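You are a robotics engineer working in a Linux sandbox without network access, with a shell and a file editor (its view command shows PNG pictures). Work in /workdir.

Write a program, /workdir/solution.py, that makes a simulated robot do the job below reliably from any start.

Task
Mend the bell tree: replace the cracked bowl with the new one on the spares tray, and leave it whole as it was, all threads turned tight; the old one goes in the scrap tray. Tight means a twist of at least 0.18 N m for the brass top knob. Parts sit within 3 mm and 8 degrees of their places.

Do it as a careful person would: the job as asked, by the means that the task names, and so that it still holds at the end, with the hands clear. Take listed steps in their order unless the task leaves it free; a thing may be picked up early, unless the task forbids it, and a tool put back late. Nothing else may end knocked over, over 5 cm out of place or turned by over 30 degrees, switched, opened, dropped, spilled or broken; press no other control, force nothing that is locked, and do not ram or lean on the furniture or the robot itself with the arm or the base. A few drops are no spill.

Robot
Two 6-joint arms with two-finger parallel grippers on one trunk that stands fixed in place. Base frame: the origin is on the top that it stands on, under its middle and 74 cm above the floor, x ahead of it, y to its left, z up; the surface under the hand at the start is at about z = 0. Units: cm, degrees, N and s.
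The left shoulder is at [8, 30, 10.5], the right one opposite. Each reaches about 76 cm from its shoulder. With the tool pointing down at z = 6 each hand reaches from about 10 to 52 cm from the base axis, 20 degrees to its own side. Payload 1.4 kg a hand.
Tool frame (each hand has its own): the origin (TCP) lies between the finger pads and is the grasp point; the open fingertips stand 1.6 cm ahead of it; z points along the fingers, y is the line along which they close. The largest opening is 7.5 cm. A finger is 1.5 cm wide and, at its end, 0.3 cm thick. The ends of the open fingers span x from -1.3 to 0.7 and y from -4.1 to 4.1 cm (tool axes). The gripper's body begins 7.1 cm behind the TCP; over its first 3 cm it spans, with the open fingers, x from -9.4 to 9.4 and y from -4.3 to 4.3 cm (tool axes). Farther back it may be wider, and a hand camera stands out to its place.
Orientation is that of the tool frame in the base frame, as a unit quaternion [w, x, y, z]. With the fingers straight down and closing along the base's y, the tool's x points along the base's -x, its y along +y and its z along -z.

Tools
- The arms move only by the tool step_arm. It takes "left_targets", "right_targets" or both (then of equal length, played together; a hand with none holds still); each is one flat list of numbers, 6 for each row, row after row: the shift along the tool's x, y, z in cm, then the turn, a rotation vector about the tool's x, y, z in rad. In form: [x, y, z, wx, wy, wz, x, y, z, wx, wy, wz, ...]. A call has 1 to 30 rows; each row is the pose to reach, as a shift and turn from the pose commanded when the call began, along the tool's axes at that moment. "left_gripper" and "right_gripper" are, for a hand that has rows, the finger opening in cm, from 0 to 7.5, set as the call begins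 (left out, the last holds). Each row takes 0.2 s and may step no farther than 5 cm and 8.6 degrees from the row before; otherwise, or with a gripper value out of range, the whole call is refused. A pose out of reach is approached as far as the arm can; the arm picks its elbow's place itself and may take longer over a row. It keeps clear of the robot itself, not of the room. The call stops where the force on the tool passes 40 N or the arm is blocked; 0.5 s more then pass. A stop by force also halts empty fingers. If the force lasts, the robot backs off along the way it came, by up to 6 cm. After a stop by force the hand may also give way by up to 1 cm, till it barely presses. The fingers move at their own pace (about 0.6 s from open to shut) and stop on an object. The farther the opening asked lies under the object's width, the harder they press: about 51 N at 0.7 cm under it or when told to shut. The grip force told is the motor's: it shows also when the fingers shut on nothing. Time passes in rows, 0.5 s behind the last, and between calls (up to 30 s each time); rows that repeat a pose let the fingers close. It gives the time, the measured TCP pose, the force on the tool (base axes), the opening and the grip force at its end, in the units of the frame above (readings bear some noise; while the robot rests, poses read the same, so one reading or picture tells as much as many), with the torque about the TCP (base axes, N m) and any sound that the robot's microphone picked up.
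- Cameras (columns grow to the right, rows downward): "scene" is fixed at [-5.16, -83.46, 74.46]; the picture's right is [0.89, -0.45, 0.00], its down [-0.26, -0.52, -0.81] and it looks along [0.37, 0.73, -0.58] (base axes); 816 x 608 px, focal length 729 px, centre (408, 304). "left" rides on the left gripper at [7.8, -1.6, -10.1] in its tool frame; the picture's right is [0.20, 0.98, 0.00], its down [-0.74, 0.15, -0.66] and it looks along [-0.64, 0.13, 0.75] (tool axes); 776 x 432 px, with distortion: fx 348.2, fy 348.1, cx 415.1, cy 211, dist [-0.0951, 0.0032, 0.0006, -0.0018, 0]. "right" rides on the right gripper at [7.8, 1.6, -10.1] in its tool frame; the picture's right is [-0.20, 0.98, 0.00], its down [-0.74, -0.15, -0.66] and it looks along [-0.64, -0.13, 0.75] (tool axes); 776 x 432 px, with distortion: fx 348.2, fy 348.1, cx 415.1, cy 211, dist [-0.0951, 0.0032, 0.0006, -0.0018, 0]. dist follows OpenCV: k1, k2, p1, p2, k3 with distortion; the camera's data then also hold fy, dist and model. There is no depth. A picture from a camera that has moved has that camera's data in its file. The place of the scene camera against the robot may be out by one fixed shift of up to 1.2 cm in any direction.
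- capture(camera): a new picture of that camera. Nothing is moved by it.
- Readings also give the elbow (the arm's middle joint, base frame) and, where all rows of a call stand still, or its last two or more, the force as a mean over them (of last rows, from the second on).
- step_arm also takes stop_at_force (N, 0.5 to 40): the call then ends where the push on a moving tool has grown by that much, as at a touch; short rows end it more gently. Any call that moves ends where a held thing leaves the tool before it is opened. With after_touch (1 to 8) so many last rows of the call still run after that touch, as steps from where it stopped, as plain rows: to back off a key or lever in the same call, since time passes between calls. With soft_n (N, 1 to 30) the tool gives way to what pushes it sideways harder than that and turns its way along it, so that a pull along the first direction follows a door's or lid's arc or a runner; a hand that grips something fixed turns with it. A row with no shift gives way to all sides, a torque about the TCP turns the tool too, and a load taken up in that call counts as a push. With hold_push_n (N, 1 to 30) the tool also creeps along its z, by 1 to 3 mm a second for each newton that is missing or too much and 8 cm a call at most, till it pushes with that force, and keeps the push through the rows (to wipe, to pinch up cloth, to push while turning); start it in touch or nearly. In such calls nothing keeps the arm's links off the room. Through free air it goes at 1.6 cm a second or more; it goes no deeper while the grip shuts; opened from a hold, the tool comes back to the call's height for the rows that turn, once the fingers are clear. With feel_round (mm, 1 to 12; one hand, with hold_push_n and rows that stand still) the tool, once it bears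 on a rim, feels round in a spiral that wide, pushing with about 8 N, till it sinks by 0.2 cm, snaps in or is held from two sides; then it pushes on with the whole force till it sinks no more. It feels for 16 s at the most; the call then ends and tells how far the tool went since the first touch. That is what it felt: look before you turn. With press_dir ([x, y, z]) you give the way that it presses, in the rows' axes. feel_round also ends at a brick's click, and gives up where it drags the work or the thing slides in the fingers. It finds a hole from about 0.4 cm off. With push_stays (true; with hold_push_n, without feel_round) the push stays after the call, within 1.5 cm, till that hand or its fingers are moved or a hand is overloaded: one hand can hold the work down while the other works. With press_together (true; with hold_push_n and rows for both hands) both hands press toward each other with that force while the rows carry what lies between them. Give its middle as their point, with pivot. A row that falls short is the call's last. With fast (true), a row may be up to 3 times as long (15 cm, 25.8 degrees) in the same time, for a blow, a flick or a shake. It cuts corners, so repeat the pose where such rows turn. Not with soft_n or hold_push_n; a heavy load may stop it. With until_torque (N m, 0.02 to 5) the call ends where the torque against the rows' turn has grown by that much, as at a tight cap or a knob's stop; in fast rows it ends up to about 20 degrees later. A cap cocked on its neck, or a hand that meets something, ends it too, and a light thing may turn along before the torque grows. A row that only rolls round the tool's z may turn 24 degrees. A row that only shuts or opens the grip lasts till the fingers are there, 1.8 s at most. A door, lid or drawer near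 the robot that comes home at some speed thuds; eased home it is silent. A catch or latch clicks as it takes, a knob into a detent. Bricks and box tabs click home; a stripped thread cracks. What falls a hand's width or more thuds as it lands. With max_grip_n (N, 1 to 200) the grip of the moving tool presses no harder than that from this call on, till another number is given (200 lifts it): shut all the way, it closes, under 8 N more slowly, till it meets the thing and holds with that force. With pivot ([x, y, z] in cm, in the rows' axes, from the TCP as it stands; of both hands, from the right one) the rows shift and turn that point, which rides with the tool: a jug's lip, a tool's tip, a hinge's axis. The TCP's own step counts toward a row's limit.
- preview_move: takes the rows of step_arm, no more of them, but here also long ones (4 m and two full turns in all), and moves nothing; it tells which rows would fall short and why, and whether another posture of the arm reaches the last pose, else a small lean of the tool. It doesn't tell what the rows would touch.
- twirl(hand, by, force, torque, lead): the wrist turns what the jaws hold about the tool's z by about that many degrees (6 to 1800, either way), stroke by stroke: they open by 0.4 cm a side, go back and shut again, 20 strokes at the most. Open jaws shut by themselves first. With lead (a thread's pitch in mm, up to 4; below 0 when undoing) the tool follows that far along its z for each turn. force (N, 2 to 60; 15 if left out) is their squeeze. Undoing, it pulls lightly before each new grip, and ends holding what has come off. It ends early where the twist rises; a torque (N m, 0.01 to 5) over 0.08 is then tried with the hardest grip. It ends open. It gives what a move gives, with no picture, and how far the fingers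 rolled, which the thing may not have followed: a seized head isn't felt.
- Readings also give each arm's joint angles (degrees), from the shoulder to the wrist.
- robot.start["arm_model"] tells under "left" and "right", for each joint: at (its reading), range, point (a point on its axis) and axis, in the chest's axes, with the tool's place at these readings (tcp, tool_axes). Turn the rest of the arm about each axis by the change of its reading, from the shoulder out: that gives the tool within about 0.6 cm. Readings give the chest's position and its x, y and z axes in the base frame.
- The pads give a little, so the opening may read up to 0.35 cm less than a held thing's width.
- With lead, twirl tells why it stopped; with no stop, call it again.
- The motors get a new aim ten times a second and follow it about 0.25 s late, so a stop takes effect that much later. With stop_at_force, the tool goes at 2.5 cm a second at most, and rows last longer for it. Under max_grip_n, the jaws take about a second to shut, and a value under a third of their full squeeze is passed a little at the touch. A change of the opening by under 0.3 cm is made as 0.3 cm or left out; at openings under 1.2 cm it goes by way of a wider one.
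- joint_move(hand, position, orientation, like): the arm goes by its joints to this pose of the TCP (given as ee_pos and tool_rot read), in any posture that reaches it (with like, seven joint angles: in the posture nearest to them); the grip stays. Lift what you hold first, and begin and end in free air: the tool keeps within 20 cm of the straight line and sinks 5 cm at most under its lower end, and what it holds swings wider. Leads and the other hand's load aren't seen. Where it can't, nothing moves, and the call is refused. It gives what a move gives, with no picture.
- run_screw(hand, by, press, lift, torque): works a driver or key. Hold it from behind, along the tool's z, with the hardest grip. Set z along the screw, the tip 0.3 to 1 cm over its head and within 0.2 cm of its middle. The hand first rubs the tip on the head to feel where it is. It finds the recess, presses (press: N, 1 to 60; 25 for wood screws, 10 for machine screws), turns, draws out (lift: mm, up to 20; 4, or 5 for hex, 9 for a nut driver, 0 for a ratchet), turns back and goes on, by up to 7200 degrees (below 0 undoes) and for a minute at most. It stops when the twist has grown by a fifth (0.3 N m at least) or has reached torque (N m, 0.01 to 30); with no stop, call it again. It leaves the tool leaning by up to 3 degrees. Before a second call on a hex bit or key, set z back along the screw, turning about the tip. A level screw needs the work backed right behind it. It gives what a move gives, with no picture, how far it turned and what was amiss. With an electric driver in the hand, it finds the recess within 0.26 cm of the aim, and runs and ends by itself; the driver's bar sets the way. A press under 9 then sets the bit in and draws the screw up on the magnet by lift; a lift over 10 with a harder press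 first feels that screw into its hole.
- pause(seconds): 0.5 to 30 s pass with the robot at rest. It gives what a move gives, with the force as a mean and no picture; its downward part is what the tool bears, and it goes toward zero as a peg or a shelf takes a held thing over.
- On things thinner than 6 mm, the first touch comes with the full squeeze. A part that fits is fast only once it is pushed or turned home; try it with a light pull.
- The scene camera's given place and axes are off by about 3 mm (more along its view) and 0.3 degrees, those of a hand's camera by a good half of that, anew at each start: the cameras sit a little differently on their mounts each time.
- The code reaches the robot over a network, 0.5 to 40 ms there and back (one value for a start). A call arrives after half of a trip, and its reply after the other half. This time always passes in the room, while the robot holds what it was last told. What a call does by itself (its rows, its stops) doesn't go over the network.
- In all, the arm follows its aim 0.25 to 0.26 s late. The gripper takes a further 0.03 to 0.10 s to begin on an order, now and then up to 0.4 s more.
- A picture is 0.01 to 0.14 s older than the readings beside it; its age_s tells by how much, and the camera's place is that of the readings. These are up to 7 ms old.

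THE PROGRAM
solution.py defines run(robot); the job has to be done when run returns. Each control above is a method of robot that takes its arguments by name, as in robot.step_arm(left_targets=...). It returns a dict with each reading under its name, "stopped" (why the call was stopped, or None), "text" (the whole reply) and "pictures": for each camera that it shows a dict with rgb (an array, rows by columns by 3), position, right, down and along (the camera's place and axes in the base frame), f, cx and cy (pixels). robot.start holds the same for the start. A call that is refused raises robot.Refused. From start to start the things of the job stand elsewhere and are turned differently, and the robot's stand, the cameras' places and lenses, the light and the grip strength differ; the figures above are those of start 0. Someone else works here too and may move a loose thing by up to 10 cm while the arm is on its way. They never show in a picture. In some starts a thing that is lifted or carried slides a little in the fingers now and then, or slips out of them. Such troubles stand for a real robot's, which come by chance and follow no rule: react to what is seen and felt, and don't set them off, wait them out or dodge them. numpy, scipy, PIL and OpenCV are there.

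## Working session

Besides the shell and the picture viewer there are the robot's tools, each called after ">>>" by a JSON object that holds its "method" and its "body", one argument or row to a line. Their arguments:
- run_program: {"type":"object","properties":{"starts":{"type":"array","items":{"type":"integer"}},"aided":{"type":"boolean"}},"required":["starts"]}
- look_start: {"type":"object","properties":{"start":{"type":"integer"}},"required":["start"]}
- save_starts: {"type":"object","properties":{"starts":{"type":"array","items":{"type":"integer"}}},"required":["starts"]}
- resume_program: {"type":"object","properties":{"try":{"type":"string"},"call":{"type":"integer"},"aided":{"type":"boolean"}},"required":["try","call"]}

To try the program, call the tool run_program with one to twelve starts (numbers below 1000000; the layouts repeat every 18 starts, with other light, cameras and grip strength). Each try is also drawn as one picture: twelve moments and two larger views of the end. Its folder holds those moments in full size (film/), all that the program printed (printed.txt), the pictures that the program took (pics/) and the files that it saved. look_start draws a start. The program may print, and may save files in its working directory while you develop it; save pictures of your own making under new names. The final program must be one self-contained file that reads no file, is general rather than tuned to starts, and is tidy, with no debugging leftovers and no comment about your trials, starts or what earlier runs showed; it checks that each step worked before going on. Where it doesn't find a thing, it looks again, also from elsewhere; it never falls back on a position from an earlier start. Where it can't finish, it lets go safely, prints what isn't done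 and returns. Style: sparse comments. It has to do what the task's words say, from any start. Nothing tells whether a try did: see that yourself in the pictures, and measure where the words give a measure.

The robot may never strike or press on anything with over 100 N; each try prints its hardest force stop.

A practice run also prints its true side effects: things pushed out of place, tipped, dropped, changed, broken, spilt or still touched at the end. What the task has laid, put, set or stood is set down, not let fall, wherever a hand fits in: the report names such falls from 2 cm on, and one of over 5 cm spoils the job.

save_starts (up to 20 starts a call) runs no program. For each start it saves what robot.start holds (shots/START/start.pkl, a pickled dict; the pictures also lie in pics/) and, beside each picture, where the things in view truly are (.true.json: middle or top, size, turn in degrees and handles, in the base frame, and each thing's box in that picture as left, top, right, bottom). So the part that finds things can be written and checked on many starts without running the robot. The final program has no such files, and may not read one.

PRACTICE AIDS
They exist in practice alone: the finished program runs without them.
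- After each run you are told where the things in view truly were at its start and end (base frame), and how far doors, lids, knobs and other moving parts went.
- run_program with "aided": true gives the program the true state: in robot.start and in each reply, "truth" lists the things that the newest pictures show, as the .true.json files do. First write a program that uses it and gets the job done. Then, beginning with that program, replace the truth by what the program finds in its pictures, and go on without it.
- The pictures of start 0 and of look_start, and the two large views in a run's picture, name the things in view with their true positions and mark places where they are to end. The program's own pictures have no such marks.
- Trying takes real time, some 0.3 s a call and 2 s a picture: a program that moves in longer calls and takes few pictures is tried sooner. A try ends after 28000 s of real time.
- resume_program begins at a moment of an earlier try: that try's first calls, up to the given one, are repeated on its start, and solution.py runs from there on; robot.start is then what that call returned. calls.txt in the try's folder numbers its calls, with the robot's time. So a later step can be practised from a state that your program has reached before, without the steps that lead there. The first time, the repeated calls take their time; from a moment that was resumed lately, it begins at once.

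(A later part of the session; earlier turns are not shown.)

```bash
cd /workdir; ls; ls dev runs; cd dev; cat a_geo.py vis0.py
```

```text
dev
pics
runs
shots
solution.py
start0
dev:
a_geo.py
base0.py
c_parts.py
d_hand.py
e1.py
e2.py
e3.py
e4.py
e5.py
e_head.py
fit0.pkl
fit6.pkl
fitall.pkl
lib.py
load.py
mont.py
t1.py
t10.py
t2.py
t3.py
t4.py
t5.py
t6.py
t7.py
t8.py
t9.py
tools.py
vis0.py
z_dev.py

runs:
002_start0
003_start0
003_start6
004_start0
005_start0
006_start0
006_start16
006_start5
006_start6
import cv2
import numpy as np
from scipy.optimize import least_squares
from scipy.spatial.transform import Rotation

UP = np.array([0.0, 0.0, 1.0])


def unit(v):
    return np.asarray(v, float) / np.linalg.norm(v)


def rot(v):
    return Rotation.from_rotvec(v).as_matrix()


def rotvec(R):
    return Rotation.from_matrix(R).as_rotvec()


def angle(a, b):
    return np.degrees(np.arccos(np.clip(unit(a) @ unit(b), -1, 1)))


def heading(yaw):
    return np.array([np.cos(np.radians(yaw)), np.sin(np.radians(yaw)), 0.0])


def attitude(yaw, lean):
    """Fingers down and closing level, then tipped by lean towards the heading yaw."""
    return rot(np.radians(yaw) * UP) @ np.diag([-1.0, 1.0, -1.0]) @ rot([0, -np.radians(lean), 0])


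class Trouble(Exception):
    pass

UP = np.array([0.0, 0.0, 1.0])

class View:
    def __init__(self, pic):
        self.rgb = pic['rgb']
        self.h, self.w = self.rgb.shape[:2]
        self.C = np.array(pic['position'], float)
        u, _, vt = np.linalg.svd(np.array([pic['right'], pic['down'], pic['along']], float))
        self.R = u @ vt
        self.f = np.array([pic['f'], pic.get('fy', pic['f'])], float)
        self.c = np.array([pic['cx'], pic['cy']], float)
        self.dist = np.array(pic.get('dist', np.zeros(5)), float)
        r, g, b = cv2.split(self.rgb.astype(np.float32))
        self.tone = cv2.merge([(r + g + b) / 3, r - g, (r + g) / 2 - b])
        self.hidden = np.zeros((self.h, self.w), np.uint8)

    def ideal(self, P):
        q = (np.asarray(P, float) - self.C) @ self.R.T
        return q[..., :2] / np.maximum(q[..., 2:], 0.5)

    def project(self, P):
        n = self.ideal(P)
        k1, k2, p1, p2, k3 = self.dist
        x, y = n[..., 0], n[..., 1]
        r2 = np.minimum(x * x + y * y, 3.2)
        k = 1 + r2 * (k1 + r2 * (k2 + r2 * k3))
        d = np.stack([x * k + 2 * p1 * x * y + p2 * (r2 + 2 * x * x), y * k + p1 * (r2 + 2 * y * y) + 2 * p2 * x * y], -1)
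        return d * self.f + self.c

    def ray(self, uv):
        K = np.array([[self.f[0], 0, self.c[0]], [0, self.f[1], self.c[1]], [0, 0, 1]])
        uv = np.asarray(uv, float)
        n = cv2.undistortPointsIter(uv.reshape(-1, 1, 2), K, self.dist, None, None, (cv2.TERM_CRITERIA_COUNT, 30, 0)).reshape(-1, 2)
        d = np.c_[n, np.ones(len(n))] @ self.R
        return (d / np.linalg.norm(d, axis=1, keepdims=True)).reshape(uv.shape[:-1] + (3,))

    def on_plane(self, uv, z):
        d = self.ray(uv)
        return self.C + d * (z - self.C[2]) / d[..., 2:]

    def sees(self, uv, margin=3):
        ok = (uv[:, 0] > margin) & (uv[:, 0] < self.w - 1 - margin) & (uv[:, 1] > margin) & (uv[:, 1] < self.h - 1 - margin)
        ij = np.rint(uv[ok]).astype(int)
        ok[ok] = self.hidden[ij[:, 1], ij[:, 0]] == 0
        return ok

def sample(img, uv):
    flat = uv.reshape(len(uv), -1, 2).astype(np.float32)
    out = cv2.remap(img, flat, None, cv2.INTER_CUBIC, borderMode=cv2.BORDER_REPLICATE)
    return out.reshape(uv.shape[:-1] + img.shape[2:])

def across(axis):
    a = unit(np.cross([0, 1, 0] if abs(axis[1]) < 0.9 else [1, 0, 0], axis))
    return a, np.cross(axis, a)

RING = np.linspace(0, 2 * np.pi, 90, endpoint=False)

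def outline(view, pieces, p, axis, spacing=2.5, beyond=None):
    """Visible contour of coaxial convex pieces: points in space, picture normals, piece numbers."""
    a, b = across(axis)
    ring = np.outer(np.cos(RING), a) + np.outer(np.sin(RING), b)
    eye = (view.C - p) @ axis
    order = np.argsort([max(pc[:, 1].min() - eye, eye - pc[:, 1].max()) for pc in pieces], kind='stable')
    m = max(beyond or 0, 0)
    cover = np.zeros((view.h + 2 * m, view.w + 2 * m), np.uint8)
    points, normals, owner = [np.zeros((0, 3))], [np.zeros((0, 2))], [np.zeros(0, int)]
    for k in order:
        pc = pieces[k]
        P = (p + pc[:, 0, None, None] * ring + pc[:, 1, None, None] * axis).reshape(-1, 3)
        hull = cv2.convexHull((view.ideal(P) * 1000).astype(np.float32), returnPoints=False)[:, 0]
        P = P[np.r_[hull, hull[0]]]
        s = np.r_[0, np.cumsum(np.linalg.norm(np.diff(view.project(P), axis=0), axis=1))]
        if not 4 * spacing < s[-1] < 5000:
            continue
        t = np.arange(0, s[-1], spacing)
        Q = np.stack([np.interp(t, s, P[:, i]) for i in range(3)], 1)
        uv = view.project(Q)
        d = np.roll(uv, -1, 0) - np.roll(uv, 1, 0)
        n = np.c_[d[:, 1], -d[:, 0]] / (np.linalg.norm(d, axis=1, keepdims=True) + 1e-9)
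        ok = view.sees(uv) if beyond is None else ((uv > -m) & (uv < [view.w - 1 + m, view.h - 1 + m])).all(1)
        ij = np.rint(uv[ok]).astype(int) + m
        ok[ok] = cover[ij[:, 1], ij[:, 0]] == 0
        points.append(Q[ok]); normals.append(n[ok]); owner.append(np.full(ok.sum(), k))
        poly = [np.rint(uv + m).astype(np.int32)]
        cv2.fillPoly(cover, poly, 1); cv2.polylines(cover, poly, True, 1, 2)
    return np.vstack(points), np.vstack(normals), np.concatenate(owner)

def edges_along(view, uv, n, reach):
    """Offsets and strengths of the colour steps along each normal."""
    s = np.arange(-reach - 1, reach + 1.01, 0.5)
    t = np.c_[-n[:, 1], n[:, 0]]
    at = uv[:, None, None] + s[None, :, None, None] * n[:, None, None] + np.array([-1, 0, 1.0])[None, None, :, None] * t[:, None, None]
    line = sample(view.tone, at).mean(2)
    g = np.linalg.norm(line[:, 2:] - line[:, :-2], axis=2)
    lo, mid, hi = g[:, :-2], g[:, 1:-1], g[:, 2:]
    peak = (mid >= lo) & (mid > hi)
    offset = s[2:-2] + 0.25 * (lo - hi) / np.minimum(lo - 2 * mid + hi, -1e-6) * peak
    floor = 2.5 + 0.05 * line[:, 2:-2, 0]
    return offset, peak * mid ** 2 / (mid ** 2 + floor ** 2) * np.minimum(mid / floor, 4) ** 0.5 / 2

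def refine(view, pieces, p, axis, spread=(1, 1, 1, 0.1), widths=(3, 2, 1.2, 0.8, 0.6), prior=None):
    p0, axis0 = prior or (p, axis)
    a, b = across(axis0)
    W0 = np.diag(1 / np.array([*spread, spread[3]]) ** 2)
    for width in widths:
        Q, n, owner = outline(view, pieces, p, axis)
        if len(Q) < 12:
            return None
        uv = view.project(Q)
        offset, strength = edges_along(view, uv, n, np.ceil(2.5 * width + 1))
        moves = [np.broadcast_to(e, Q.shape) for e in np.eye(3)] + [np.cross(a, Q - p), np.cross(b, Q - p)]
        J = np.stack([((view.project(Q + 1e-3 * m) - uv) * n).sum(1) / 1e-3 for m in moves], 1)
        lean = np.cross(axis0, axis)
        away = np.r_[p - p0, lean @ a, lean @ b]
        x = np.zeros(5)
        for _ in range(5):
            e = offset - (J @ x)[:, None]
            like = strength * np.exp(-0.5 * (e / width) ** 2)
            total = like.sum(1)
            aim = (like ** 2 * offset).sum(1) / ((like ** 2).sum(1) + 1e-12)
            w = total / (total + 0.15) / width ** 2 / 2
            H = J.T @ (J * w[:, None])
            x = np.linalg.solve(H + W0, J.T @ (w * aim) - W0 @ away)
        p, axis = p + x[:3], unit(rot(x[3] * a + x[4] * b) @ axis)
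    return dict(p=p, axis=axis, score=float(np.mean(total / (total + 0.15))), H=H, cov=np.linalg.inv(H + W0), res=aim - J @ x, w=total / (total + 0.15), Q=Q, n=n, owner=owner, J=J)

FINGER_EDGE = np.array([(0.76, 1.83, -4), (0.68, 0.7, -1), (0.67, 0.28, 1.54), (0.67, 0, 1.54), (-0.49, 0, 1.59), (-2.17, 0, -0.5), (-3.92, 0.05, -3)])
FINGER_BODY = [np.array([(0.67, 0.28, 1.54), (0.67, 0, 1.54), (-0.49, 0, 1.59), (-0.49, 0.28, 1.59), (0.68, 0.7, -1), (0.68, 0, -1), (-2.5, 0, -1), (-2.5, 0.7, -1)]),
               np.array([(0.68, 0.7, -1), (0.68, 0, -1), (-2.5, 0, -1), (-2.5, 0.7, -1), (0.9, 3.0, -6.9), (0.9, 0, -6.9), (-7, 0, -7.2), (-7, 3.0, -7.2)])]
PALM = np.array([(x, y, z) for x in (-9, -0.6) for y in (-6.8, 6.8) for z in (-6.6, -8.5)])

def hide_fingers(view, p, R, gap):
    shapes = [(part + [0, gap / 2, 0]) * [1, sign, 1] for part in FINGER_BODY for sign in (-1, 1)] + [PALM]
    for shape in shapes:
        mid = (shape[:, None] + shape[None]).reshape(-1, 3) / 2
        poly = [cv2.convexHull(np.rint(view.project(p + mid @ R.T)).astype(np.int32))]
        cv2.fillPoly(view.hidden, poly, 1)
        cv2.polylines(view.hidden, poly, True, 1, 5)

def finger_shift(view, p, R, gap):
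    P, T = [], []
    for sign in (-1, 1):
        V = (FINGER_EDGE + [0, gap / 2, 0]) * [1, sign, 1]
        for i, count in enumerate((10, 12, 4, 8, 10, 10)):
            for t in np.linspace(0, 1, count + 2)[1:-1]:
                P.append(V[i] + t * (V[i + 1] - V[i])); T.append(V[i + 1] - V[i])
    P, T, x = np.array(P), np.array(T), np.zeros(3)
    for width in (8, 6, 4, 3, 2, 1.5, 1, 1):
        Q = p + (P + x) @ R.T
        uv = view.project(Q)
        d = view.project(Q + 1e-3 * T @ R.T) - uv
        n = np.c_[d[:, 1], -d[:, 0]] / np.linalg.norm(d, axis=1, keepdims=True)
        offset, strength = edges_along(view, uv, n, np.ceil(2.5 * width))
        like = strength ** 2 * np.exp(-0.5 * (offset / width) ** 2)
        aim, w = offset[np.arange(len(P)), like.argmax(1)], like.max(1) / (like.max(1) + 0.1)
        J = np.stack([((view.project(Q + 1e-3 * e) - uv) * n).sum(1) / 1e-3 for e in R.T], 1)
        H = J.T @ (J * w[:, None]) / width ** 2
        x += np.linalg.solve(H + 100 * np.eye(3), J.T @ (w * aim) / width ** 2 - 100 * x)
    return x, w.mean()

def ramp(x, lo, hi):
    return np.clip((x - lo) / (hi - lo), 0, 1)

def colour(view, name):
    r, g, b = cv2.split(np.log(cv2.GaussianBlur(view.rgb.astype(np.float32), (0, 0), 0.8) + 6))
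    if name == 'brass':
        return ramp(g - b, 0.4, 0.7) * ramp(r - g, 0.65, 0.45) * ramp(r - g, -0.2, -0.05)
    if name == 'red':
        return ramp(r - g, 0.5, 0.75)
    if name == 'green':
        return ramp(g - r, 0.1, 0.25) * ramp(g - b, 0.08, 0.18)

def edge_maps(view):
    if not hasattr(view, 'maps'):
        tone = cv2.GaussianBlur(view.tone, (0, 0), 1.0)
        gx, gy = cv2.Sobel(tone, -1, 1, 0) / 8, cv2.Sobel(tone, -1, 0, 1) / 8
        xx, xy, yy = (gx * gx).sum(2), (gx * gy).sum(2), (gy * gy).sum(2)
        floor = (1.5 + 0.03 * tone[..., 0]) ** 2
        view.maps = []
        for a in np.arange(8) * np.pi / 8:
            c, s = float(np.cos(a)), float(np.sin(a))
            e = ((c * c * xx + 2 * c * s * xy + s * s * yy) / (xx + yy + floor)) ** 2
            e = cv2.GaussianBlur(e, (0, 0), 1.0)
            view.maps.append((e - 0.6 * cv2.blur(e, (15, 15)) - 0.05) * (view.hidden == 0))
    return view.maps

def search(view, pieces, p, axis, tint, reach=2.0, depths=(-1, 0, 1), rolls=(0,), keep=3):
    sight = unit(p - view.C)
    m = int(np.ceil(reach * view.f[0] / np.linalg.norm(p - view.C)))
    pad = lambda img: cv2.copyMakeBorder(img.astype(np.float32), *[2 * m] * 4, cv2.BORDER_CONSTANT)
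    maps = [pad(e) for e in edge_maps(view)]
    paint = pad((tint - 0.4) * (view.hidden == 0))
    found = []
    for depth in depths:
        for roll in rolls:
            p1, axis1 = p + depth * sight, rot(roll * sight) @ axis
            Q, n, _ = outline(view, pieces, p1, axis1, 4, beyond=m - 4)
            if len(Q) < 8: continue
            uv = view.project(Q)
            bins = np.rint(np.arctan2(n[:, 1], n[:, 0]) * 8 / np.pi).astype(int) % 8
            score = np.zeros((2 * m + 1, 2 * m + 1), np.float32)
            shade = score.copy()
            for (u, v), (ui, vi), k in zip(np.rint(uv).astype(int) + m, np.rint(uv - 3 * n).astype(int) + m, bins):
                score += maps[k][v:v + 2 * m + 1, u:u + 2 * m + 1]
                shade += paint[vi:vi + 2 * m + 1, ui:ui + 2 * m + 1]
            score = (score + 0.3 * shade) / len(Q)
            mid = Q.mean(0)
            for _ in range(keep):
                _, top, _, at = cv2.minMaxLoc(score)
                turn = rot(np.cross(unit(mid - view.C), view.ray(view.project(mid) + at - m)))
                found.append((top, np.array(at), p1 + turn @ (mid - view.C) + view.C - mid, axis1))
                cv2.circle(score, at, 6, -9, -1)
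    found.sort(key=lambda f: -f[0])
    out = []
    for f in found:
        if len(out) < keep and all(np.abs(f[1] - g[1]).max() > 4 for g in out):
            out.append(f)
    return out
```

```bash
cd /workdir/dev; cat c_parts.py d_hand.py z_dev.py e_head.py
```

```text
def bowl_shape(radius):
    r = radius - 0.05
    dome = [(0.04, 1.1), (0.155, 1.35), (0.33, 1.55), (0.55, 1.71), (1, 1.77)]
    return [np.array([(r, 0.02), (r + 0.01, 0.75)] + [(r - k * (r - 0.8), z) for k, z in dome])]

BASE = [np.array([(6.18, 0), (6.18, 1.16), (5.92, 1.31)])]
ROD = [np.array([(0.3, 10.5), (0.3, 20.1)])]
SPACER = [np.array([(0.75, 0), (0.75, 2.2)])]
COLLAR = [np.array([(1.09, 0), (1.09, 0.9)])]
KNOB = [np.array([(1.3, 0.08), (1.32, 1.08), (1.12, 1.2)]),
        np.array([(0.58, 1.3), (0.71, 1.55), (0.7, 1.85), (0.5, 2.2), (0.25, 2.38), (0.02, 2.51)])]

class Part:
    def __init__(self, name, shape, seat, tint, width, bite):
        self.name, self.shape, self.seat, self.tint, self.width, self.bite = name, shape, seat, tint, width, bite

def make_stack():
    stack = []
    for i in range(6):
        z = 3.69 + 2.491 * i
        stack.append(Part('spacer %d' % (i + 1), SPACER, z - 0.69, 'brown', 1.5, 0.9))
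        stack.append(Part('bowl %d' % (i + 1), bowl_shape(3 - 0.2 * i), z, 'brass', 6 - 0.4 * i, 0.2))
    return stack + [Part('collar', COLLAR, 17.95, 'red', 2.15, 0.2), Part('knob', KNOB, 18.9, 'brass', 2.6, 0.25)]

def tree_shape(stack, origin=15):
    pieces = BASE + [pc + [0, part.seat] for part in stack for pc in part.shape]
    if stack[-1].name != 'knob':
        pieces.append(np.array([(0.3, pieces[-1][:, 1].max()), (0.3, 20.1)]))
    return [pc - [0, origin] for pc in pieces]

JOINTS = [0, 1, 3, 4, 5, 6]


class Hand:
    """One arm. Poses p, R are those of the fingertips once the joints' offsets are allowed for."""

    def __init__(self, robot, side):
        self.robot, self.side = robot, side
        model, chest = robot.start['arm_model'][side], np.array(robot.start['chest position'])
        self.zero = np.radians(model['at'])[JOINTS]
        self.limits = np.radians(model['range'])[JOINTS]
        self.points = np.array(model['point'])[JOINTS] + chest
        self.axes = np.array([unit(model['axis'][i]) for i in JOINTS])
        self.tool = np.array(model['tcp']) + chest, rot(rotvec(np.array(model['tool_axes']).T))
        self.offsets = np.zeros(6)
        self.mount = np.zeros(3)
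        self.read(robot.start)
        self.sent, self.astray = self.told, True
        self.aim, self.trim = (self.p, self.R), np.zeros(3)

    def chain(self, q):
        R, t, points, axes = np.eye(3), np.zeros(3), [], []
        for point, axis, turn in zip(self.points, self.axes, rot(self.axes * (q - self.zero)[:, None])):
            points.append(R @ point + t)
            axes.append(R @ axis)
            R, t = R @ turn, t + R @ (point - turn @ point)
        return R @ self.tool[0] + t, R @ self.tool[1], np.array(points), np.array(axes)

    def solve(self, p, R, q=None):
        if q is None:
            q = np.radians([self.bearing(p) * self.axes[0, 2], 0, 100, 55, 90, 0])
        for _ in range(40):
            here, turned, points, axes = self.chain(q + self.offsets)
            miss = np.r_[p - here, 20 * rotvec(R @ turned.T)]
            if np.linalg.norm(miss) < 2e-3:
                return q
            J = np.vstack([np.cross(axes, here - points).T, 20 * axes.T])
            step = np.linalg.solve(J.T @ J + 0.5 * np.eye(6), J.T @ miss)
            q = np.clip(q + step * min(1, 0.4 / np.abs(step).max()), *self.limits.T)
        return None

    def bearing(self, p):
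        return np.degrees(np.arctan2(p[1] - self.points[0, 1], p[0] - self.points[0, 0]))

    def read(self, reply):
        get = lambda name: np.array(reply['%s_%s' % (self.side, name)], float)
        self.told = get('ee_pos'), Rotation.from_quat(np.roll(get('tool_rot'), -1)).as_matrix()
        self.q = np.radians(get('joint angles'))[JOINTS]
        self.gap, self.squeeze = float(get('finger_gap')), float(get('finger_force'))
        self.force, self.torque = get('contact_force'), get('torque')
        self.p, self.R = self.corrected(*self.told)

    def corrected(self, p, R):
        p0, R0 = self.chain(self.q)[:2]
        p1, R1 = self.chain(self.q + self.offsets)[:2]
        return p1 + R1 @ R0.T @ (p - p0), R1 @ R0.T @ R

    def set_offsets(self, offsets):
        self.offsets = offsets
        self.p, self.R = self.corrected(*self.told)
        self.aim, self.trim = self.corrected(*self.sent), np.zeros(3)

    def look(self):
        reply = self.robot.capture(camera=self.side)
        view = View(reply['pictures'][self.side])
        view.C, R = self.corrected(view.C - self.told[1] @ self.mount, view.R.T)
        view.R = R.T
        hide_fingers(view, self.p, self.R, self.gap)
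        DEV.shot(self, view, reply)  #DEV
        return view

    def plan(self, stops, pace, swing):
        (p, R), q, rows = self.aim, self.q, []
        for p1, R1 in stops:
            turn = rotvec(R1 @ R.T)
            n = int(max(1, np.ceil(np.linalg.norm(p1 - p) / pace), np.ceil(np.degrees(np.linalg.norm(turn)) / swing)))
            for k in np.arange(1, n + 1) / n:
                q = self.solve(p + k * (p1 - p) + self.trim, rot(k * turn) @ R, q)
                if q is None:
                    raise Trouble('the %s hand cannot reach %s' % (self.side, np.round(p1, 1)))
                rows.append(self.chain(q)[:2])
            p, R = p1, R1
        return rows

    def follow(self, stops, pace=3.0, swing=8.0, grip=None, wait=0, **options):
        """Runs through the poses in straight lines; False if the move was cut short."""
        rows = self.plan(stops, pace, swing)
        if pace > 4.5 or swing > 8:
            options['fast'] = True
        rows += rows[-1:] * wait
        if grip is not None:
            options[self.side + '_gripper'] = float(np.clip(grip, 0, 7.5))
        for i in range(0, len(rows), 30):
            p0, R0 = self.sent
            flat = np.ravel([np.r_[R0.T @ (p - p0), rotvec(R0.T @ R)] for p, R in rows[i:i + 30]])
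            reply = self.robot.step_arm(**{self.side + '_targets': flat.tolist()}, **options)
            self.read(reply)
            self.sent = rows[i:i + 30][-1]
            self.astray |= 'out of reach' in reply['text']
            DEV.moved(self, stops[-1], reply)  #DEV
            if reply['stopped']:
                self.sent, self.astray = self.told, True
                self.aim, self.trim = (self.p, self.R), np.zeros(3)
                return False
        self.aim = stops[-1]
        return True

    def move(self, p, R=None, **options):
        return self.follow([(np.array(p, float), self.aim[1] if R is None else R)], **options)

    def fingers(self, gap, wait=2, **options):
        return self.follow([self.aim], grip=gap, wait=wait, **options)

    def settle(self, p, R=None, within=0.08, tries=4, **options):
        """Moves, then trims away what the joints' friction left over."""
        ok = self.move(p, R, **options)
        for _ in range(tries):
            if not ok or np.linalg.norm(p - self.p) < within:
                break
            self.trim = np.clip(self.trim + 0.8 * (p - self.p), -0.8, 0.8)
            ok = self.move(p)
        return ok

    def anchor(self):
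        """After a stop the commanded pose is unknown; an absolute move in free air sets it anew."""
        if self.astray:
            p, R = self.told
            reply = self.robot.joint_move(hand=self.side, position=p.tolist(),
                                          orientation=np.roll(Rotation.from_matrix(R).as_quat(), 1).tolist(),
                                          like=np.insert(np.degrees(self.q), 2, 0).tolist())
            self.read(reply)
            self.sent, self.astray = (p, R), False
            self.set_offsets(self.offsets)
            DEV.moved(self, self.aim, reply)  #DEV

import pickle, time, os, copy
np.set_printoptions(precision=2, suppress=True, linewidth=200)
class Dev:
    def __init__(self):
        self.shots = []; self.f = None; self.truth = []; self.tag = ''; self.calls = 0; self.t = 0; self.t0 = time.time()
    def log(self, *a):
        if self.f is None: self.f = open('log.txt', 'a')
        print('[%d %ds]' % (self.calls, time.time() - self.t0), *a, file=self.f, flush=True)
    def shot(self, hand, view, reply):
        self.calls += 1
        self.truth = [t for t in reply.get('truth', []) if 'centre' in t and 'size' in t]
        n = len(self.shots); view.n = n
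        self.shots.append(dict(n=n, tag=self.tag, side=hand.side if hand else 'scene', C=view.C, R=view.R, f=view.f, c=view.c, dist=view.dist, truth=self.truth, call=self.calls,
                               **(dict(p=hand.p, Rt=hand.R, gap=hand.gap, q=hand.q) if hand else {})))
        self.log('  shot', n, hand.side if hand else 'scene', self.tag)
    def moved(self, h, aim, reply):
        self.calls += 1; self.t = reply['time_s']
        self.truth = [t for t in reply.get('truth', []) if 'centre' in t and 'size' in t]
        extra = [l for l in reply['text'].split('\n') if not l.startswith(('time_s', 'left_', 'right_', 'chest', 'left joints allow', 'right joints allow'))]
        self.log('    mv', h.side[0], aim[0], 'err', h.p - aim[0], np.degrees(rotvec(h.R @ aim[1].T)).round(1), 'F', h.force, 'T', h.torque, 'gap', h.gap, h.squeeze, 't', reply['time_s'], *extra)
    def true(self, *names):
        return [(t['name'][:7], t['size'][1], t['centre'], t['yaw'], t['tilt']) for t in self.truth if any(n in t['name'] for n in names)]
    def dump(self):
        pickle.dump(self.shots, open('shots.pkl', 'wb'))
DEV = Dev()

LEAN = 32
def see_tree(hand, stack, foot, reach=2.0, origin=15):
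    view = hand.look()
    shape = tree_shape(stack, origin)
    p0 = foot + origin * UP
    cands = search(view, shape, p0, UP, colour(view, 'brass'), reach, np.arange(-2, 2.1) if reach > 1.5 else (0,), (-.06, 0, .06) if reach > 1.5 else (0,))
    fits = [f for f in (refine(view, shape, c[2], c[3]) for c in cands) if f]
    f = max(fits, key=lambda f: (f['w'] - 0.3).sum())
    f = refine(view, shape, f['p'], f['axis'])
    DEV.log('tree', f['p'] - origin * UP, np.degrees(f['axis'][:2]), round(f['score'], 2), len(f['w']))
    return f

def calibrate(hand, sights, guess):
    def misfit(x):
        out = [x[:6] / 0.03, (x[6:] - guess[:2]) / 1.0]
        for q, p, axis in sights:
            p1, R1 = hand.chain(q + x[:6])[:2]
            out += [(p1 + R1 @ p - np.r_[x[6:], 15]) / 0.08, (R1 @ axis)[:2] / 0.008]
        return np.concatenate(out)
    r = least_squares(misfit, np.r_[hand.offsets, guess[:2]], loss='soft_l1')
    hand.set_offsets(r.x[:6])
    DEV.log('calib', np.degrees(r.x[:6]), r.x[6:], np.sqrt(np.mean(r.fun[8:] ** 2)))
    return np.r_[r.x[6:], 0]

def grip_point(foot, part, yaw):
    return foot + (part.bite + 1.66) * UP - 0.35 * heading(yaw)

def setup(robot):
    L, Rr = Hand(robot, 'left'), Hand(robot, 'right')
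    guess = np.r_[[t for t in robot.start['truth'] if t['name'] == 'bell tree stand'][0]['centre'][:2], 0]
    for h in (L, Rr):
        h.mount, w = finger_shift(View(robot.start['pictures'][h.side]), h.p, h.R, h.gap)
        DEV.log('mount', h.mount, w)
        h.anchor()
    foot = guess
    b = L.bearing(foot)
    L.move([36, 30, 26], attitude(0, LEAN))
    sights = []
    for dy, back, z, lean in ((0, 0, 26, 35), (45, 0, 25, 38), (45, 10, 15, 20), (45, 11, 9, 45), (0, 4, 24, 20), (-45, 0, 25, 38), (0, 0, 24, 32)):
        p, R = foot + z * UP - back * heading(b + dy), attitude(b + dy, lean)
        if L.solve(p, R) is None: DEV.log('skip'); continue
        L.move(p, R)
        f = see_tree(L, make_stack(), foot, 3)
        sights.append((L.q, L.R.T @ (f['p'] - L.p), L.R.T @ f['axis']))
        foot = calibrate(L, sights, guess)
    br = Rr.bearing(foot)
    Rr.follow([(np.array([34., -30, 19]), attitude(0, 30)), (foot + 18 * UP - 15 * heading(br), attitude(br, 45))])
    f = see_tree(Rr, make_stack(), foot, 3)
    footr = calibrate(Rr, [(Rr.q, Rr.R.T @ (f['p'] - Rr.p), Rr.R.T @ f['axis'])], foot)
    return L, Rr, foot, footr
```

```bash
cd /workdir/dev; cat e4.py e5.py lib.py load.py tools.py mont.py
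```

```text
def run(robot):
    try:
        L, Rr, foot, footr = setup(robot)
        stack = make_stack(); knob = stack[-1]
        b = L.bearing(foot); R0 = attitude(b, LEAN)
        L.settle(grip_point(foot + knob.seat * UP, knob, b), R0, grip=5)
        f = see_tree(L, stack, foot, 1, 19)
        c = f['p'] + (knob.seat - 19) * UP
        arc = lambda a0, a1: [(grip_point(c, knob, b + a), attitude(b + a, LEAN)) for a in np.linspace(a0, a1, int(abs(a1 - a0) / 7.4) + 2)[1:]]
        L.trim *= 0
        L.follow(arc(0, -45))
        for k in range(60):
            L.fingers(0, 2)
            L.follow(arc(-45, 45))
            c[2] += 0.025
            if k % 2:
                z0 = L.p[2]
                L.move(L.aim[0] + 0.6 * UP, pace=0.3)
                Rr.look(); DEV.log('TRUE', k, 'rise', round(L.p[2] - z0, 2), L.force, DEV.true('knob', 'stand'))
                if DEV.true('knob')[0][2][2] - DEV.true('stand')[0][2][2] > 10.1 + 0.025 * k + 0.35: break
                L.move(L.aim[0] - 0.6 * UP, pace=0.3)
            L.fingers(3.8, 1)
            L.follow(arc(45, -45))
        L.move(L.aim[0] + 1.2 * UP)
        c[2] += 2.2
        L.follow(arc(45, 0))
        spots = [np.r_[L.points[0, :2], 0] + r * heading(a) for r, a in ((40, 20), (40, 35), (40, 50), (30, 25), (30, 45), (30, 65), (40, 65))]
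        for n, spot in enumerate(spots):
            part = stack.pop(); DEV.tag = 'held ' + part.name
            L.look(); Rr.look(); DEV.log('TRUE', DEV.true(part.name.split()[0]))
            bs = L.bearing(spot); Rs = attitude(bs, LEAN); g = grip_point(spot, part, bs)
            L.follow([(foot + 24 * UP, R0), (np.array([32., 28, 23]), attitude(0, LEAN)), (g + 1.0 * UP, Rs)])
            for d in (0.4, 0.2, 0, -0.2):
                L.move(g + d * UP)
            L.fingers(part.width + 1.5)
            DEV.tag = 'laid ' + part.name
            L.look()
            L.move(g + 3 * UP, grip=7.5); L.look(); DEV.log('TRUE', DEV.true(part.name.split()[0]))
            if n == 6: break
            L.follow([(g + 8 * UP, Rs), (np.array([32., 28, 23]), attitude(0, LEAN)), (foot + 23.5 * UP, R0)])
            part = stack[-1]; DEV.tag = 'take ' + part.name
            L.settle(grip_point(foot + part.seat * UP, part, b), grip=min(7.5, part.width + 2.5))
            f = see_tree(L, stack, foot, 1, part.seat)
            L.settle(grip_point(f['p'], part, b))
            L.fingers(0, 4, max_grip_n=30)
            L.move(grip_point(np.r_[f['p'][:2], 20.8], part, b), pace=0.7)
    finally:
        DEV.dump()
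def run(robot):
    try:
        x0 = [t for t in robot.start['truth'] if t['name'] == 'bell tree stand'][0]['centre'][0]
        L, Rr, foot, footr = setup(robot)
        stack = make_stack(); knob = stack[-1]
        b = L.bearing(foot); R0 = attitude(b, LEAN)
        L.settle(grip_point(foot + knob.seat * UP, knob, b), R0, grip=5)
        f = see_tree(L, stack, foot, 1, 19)
        c = f['p'] + (knob.seat - 19) * UP
        at = lambda a: (grip_point(c, knob, b + a), attitude(b + a, LEAN))
        arc = lambda a0, a1, s=7.4: [at(a) for a in np.linspace(a0, a1, int(abs(a1 - a0) / s) + 2)[1:]]
        L.trim *= 0
        def note(*a): DEV.log('TRUE', *a, 'Tz', L.torque[2], 'lag', np.degrees(rotvec(L.R @ L.aim[1].T)).round(1)[2], 'sq', L.squeeze, [(t[2], t[3]) for t in DEV.true('knob', 'stand')])
        L.follow(arc(0, -50))
        if x0 in (20.7, 16.9):
            L.fingers(0, 2)
            for a in (-48, -46, -44, -42, -38, -34, -30, -20): L.follow([at(a)], swing=12); note(a)
            L.follow(arc(-20, 30)); L.fingers(3.8, 1); L.follow(arc(30, 50)); L.fingers(0, 2)
            L.follow(arc(50, 10)); L.fingers(3.8, 1); L.follow(arc(10, 50)); L.fingers(0, 2)
            for a in list(range(45, 15, -5)) + list(range(14, -10, -2)) + list(range(-10, -50, -5)): L.follow([at(a)]); note(a)
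        else:
            for k, s in enumerate((10.1, 12.6, 16.8, 20.1)):
                L.follow([at(-50)] * 2 + arc(-50, 50, s), grip=0, swing=25, max_grip_n=30); note('undo', s)
                L.follow([at(50)] * 2 + arc(50, -50, 20.1), grip=4.2, swing=25); note('back')
            for g in (5, 5, 5, 5, 5, 8, 12, 16, 20, 25):
                L.follow([at(-50)] * 2 + arc(-50, 50, 20.1), grip=4.2, swing=25)
                L.follow([at(50)] * 5 + arc(50, -50, 12.6), grip=0, swing=25, max_grip_n=g); note('do', g)
        L.fingers(5)
    finally:
        DEV.dump()
for f in ('a_geo','vis0','c_parts','d_hand','z_dev','tools','load'): exec(open(f'/workdir/dev/{f}.py').read())
import glob, pickle
from PIL import Image
def load(run):
    S=pickle.load(open(f'/workdir/runs/{run}/shots.pkl','rb'))
    fs=sorted((f for f in glob.glob(f'/workdir/runs/{run}/pics/*.png')),key=lambda f:int(f.split('/')[-1].split('_')[0]))
    fs=fs[len(fs)-len(S):]
    for s,f in zip(S,fs):
        assert s['side'] in f; s['file']=f
    return S
def rgb(s): return np.array(Image.open(s['file']).convert('RGB'))
def view_of(s):
    v=View(dict(rgb=rgb(s),position=s['C'],right=s['R'][0],down=s['R'][1],along=s['R'][2],f=s['f'][0],fy=s['f'][1],cx=s['c'][0],cy=s['c'][1],dist=s['dist']))
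    if s['side']!='scene': hide_fingers(v,s['p'],s['Rt'],s['gap'])
    v.n=s['n']
    return v
def crop(s,P,half=60,k=3):
    v=view_of(s);uv=v.project(P)
    M=np.array([[-k,0,half*k+k*uv[0]],[0,-k,half*k+k*uv[1]]],float)
    return cv2.warpAffine(v.rgb,M,(int(2*half*k),int(2*half*k)),flags=cv2.INTER_CUBIC)
from mont import mont
def draw(view, pieces, p, axis, box=None, k=4, img=None, pad=25):
    Q,n,o=outline(view,pieces,p,axis)
    uv=view.project(Q)
    if box is None:
        box=(max(0,int(uv[:,0].min()-pad)),max(0,int(uv[:,1].min()-pad)),min(view.w,int(uv[:,0].max()+pad)),min(view.h,int(uv[:,1].max()+pad)))
    im=cv2.resize(view.rgb[box[1]:box[3],box[0]:box[2]],None,fx=k,fy=k,interpolation=cv2.INTER_CUBIC)
    for u in uv:
        cv2.circle(im,tuple(np.rint(((u-box[:2])+0.5)*k-0.5).astype(int)),1,(0,255,255),-1)
    return im
def shape_fit(make, m0, obs, prior, iters=5, widths=(1.5,1,0.7)):
    """obs: list of [view, p, axis, selector]; make(m, selector)->pieces"""
    m=m0.copy()
    for it in range(iters):
        A=np.diag(1/prior**2);b=A@(m0-m);tot=[]
        for o in obs:
            pcs=make(m,o[3]);f=refine(o[0],pcs,o[1],o[2],widths=widths if it>1 else (2.5,1.5))
            o[1],o[2]=f['p'],f['axis']
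            N=f['J'][:,:3];Na=N@f['axis'];Np=np.linalg.norm(N-np.outer(Na,f['axis']),axis=1)
            def sup(pcs):
                h=np.zeros(len(N))
                for k,pc in enumerate(pcs):
                    s=f['owner']==k
                    if s.any(): h[s]=(np.outer(Np[s],pc[:,0])+np.outer(Na[s],pc[:,1])).max(1)
                return h
            h0=sup(pcs);S=np.stack([(sup(make(m+1e-3*e,o[3]))-h0)/1e-3 for e in np.eye(len(m))],1)
            w=f['w'];J=f['J'];P=np.linalg.inv(J.T@(J*w[:,None])+1e-3*np.eye(5));SJ=S.T@(J*w[:,None])
            A+=S.T@(S*w[:,None])-SJ@P@SJ.T;b+=S.T@(w*f['res'])-SJ@P@(J.T@(w*f['res']));tot.append((f['score'],np.sqrt((w*f['res']**2).sum()/w.sum())))
        m=m+np.linalg.solve(A,b);print(np.mean(tot,0).round(3))
    return m
import sys
from PIL import Image
def mont(files,out,cols=2,scale=1.0,crop=None):
    ims=[Image.open(f).convert('RGB') if isinstance(f,str) else Image.fromarray(f) for f in files]
    if crop: ims=[i.crop(crop) for i in ims]
    ims=[i.resize((int(i.width*scale),int(i.height*scale)),Image.LANCZOS) for i in ims]
    w=max(i.width for i in ims);h=max(i.height for i in ims)
    W=Image.new('RGB',(w*cols,h*((len(ims)+cols-1)//cols)))
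    for k,i in enumerate(ims): W.paste(i,(k%cols*w,k//cols*h))
    W.save(out)
```

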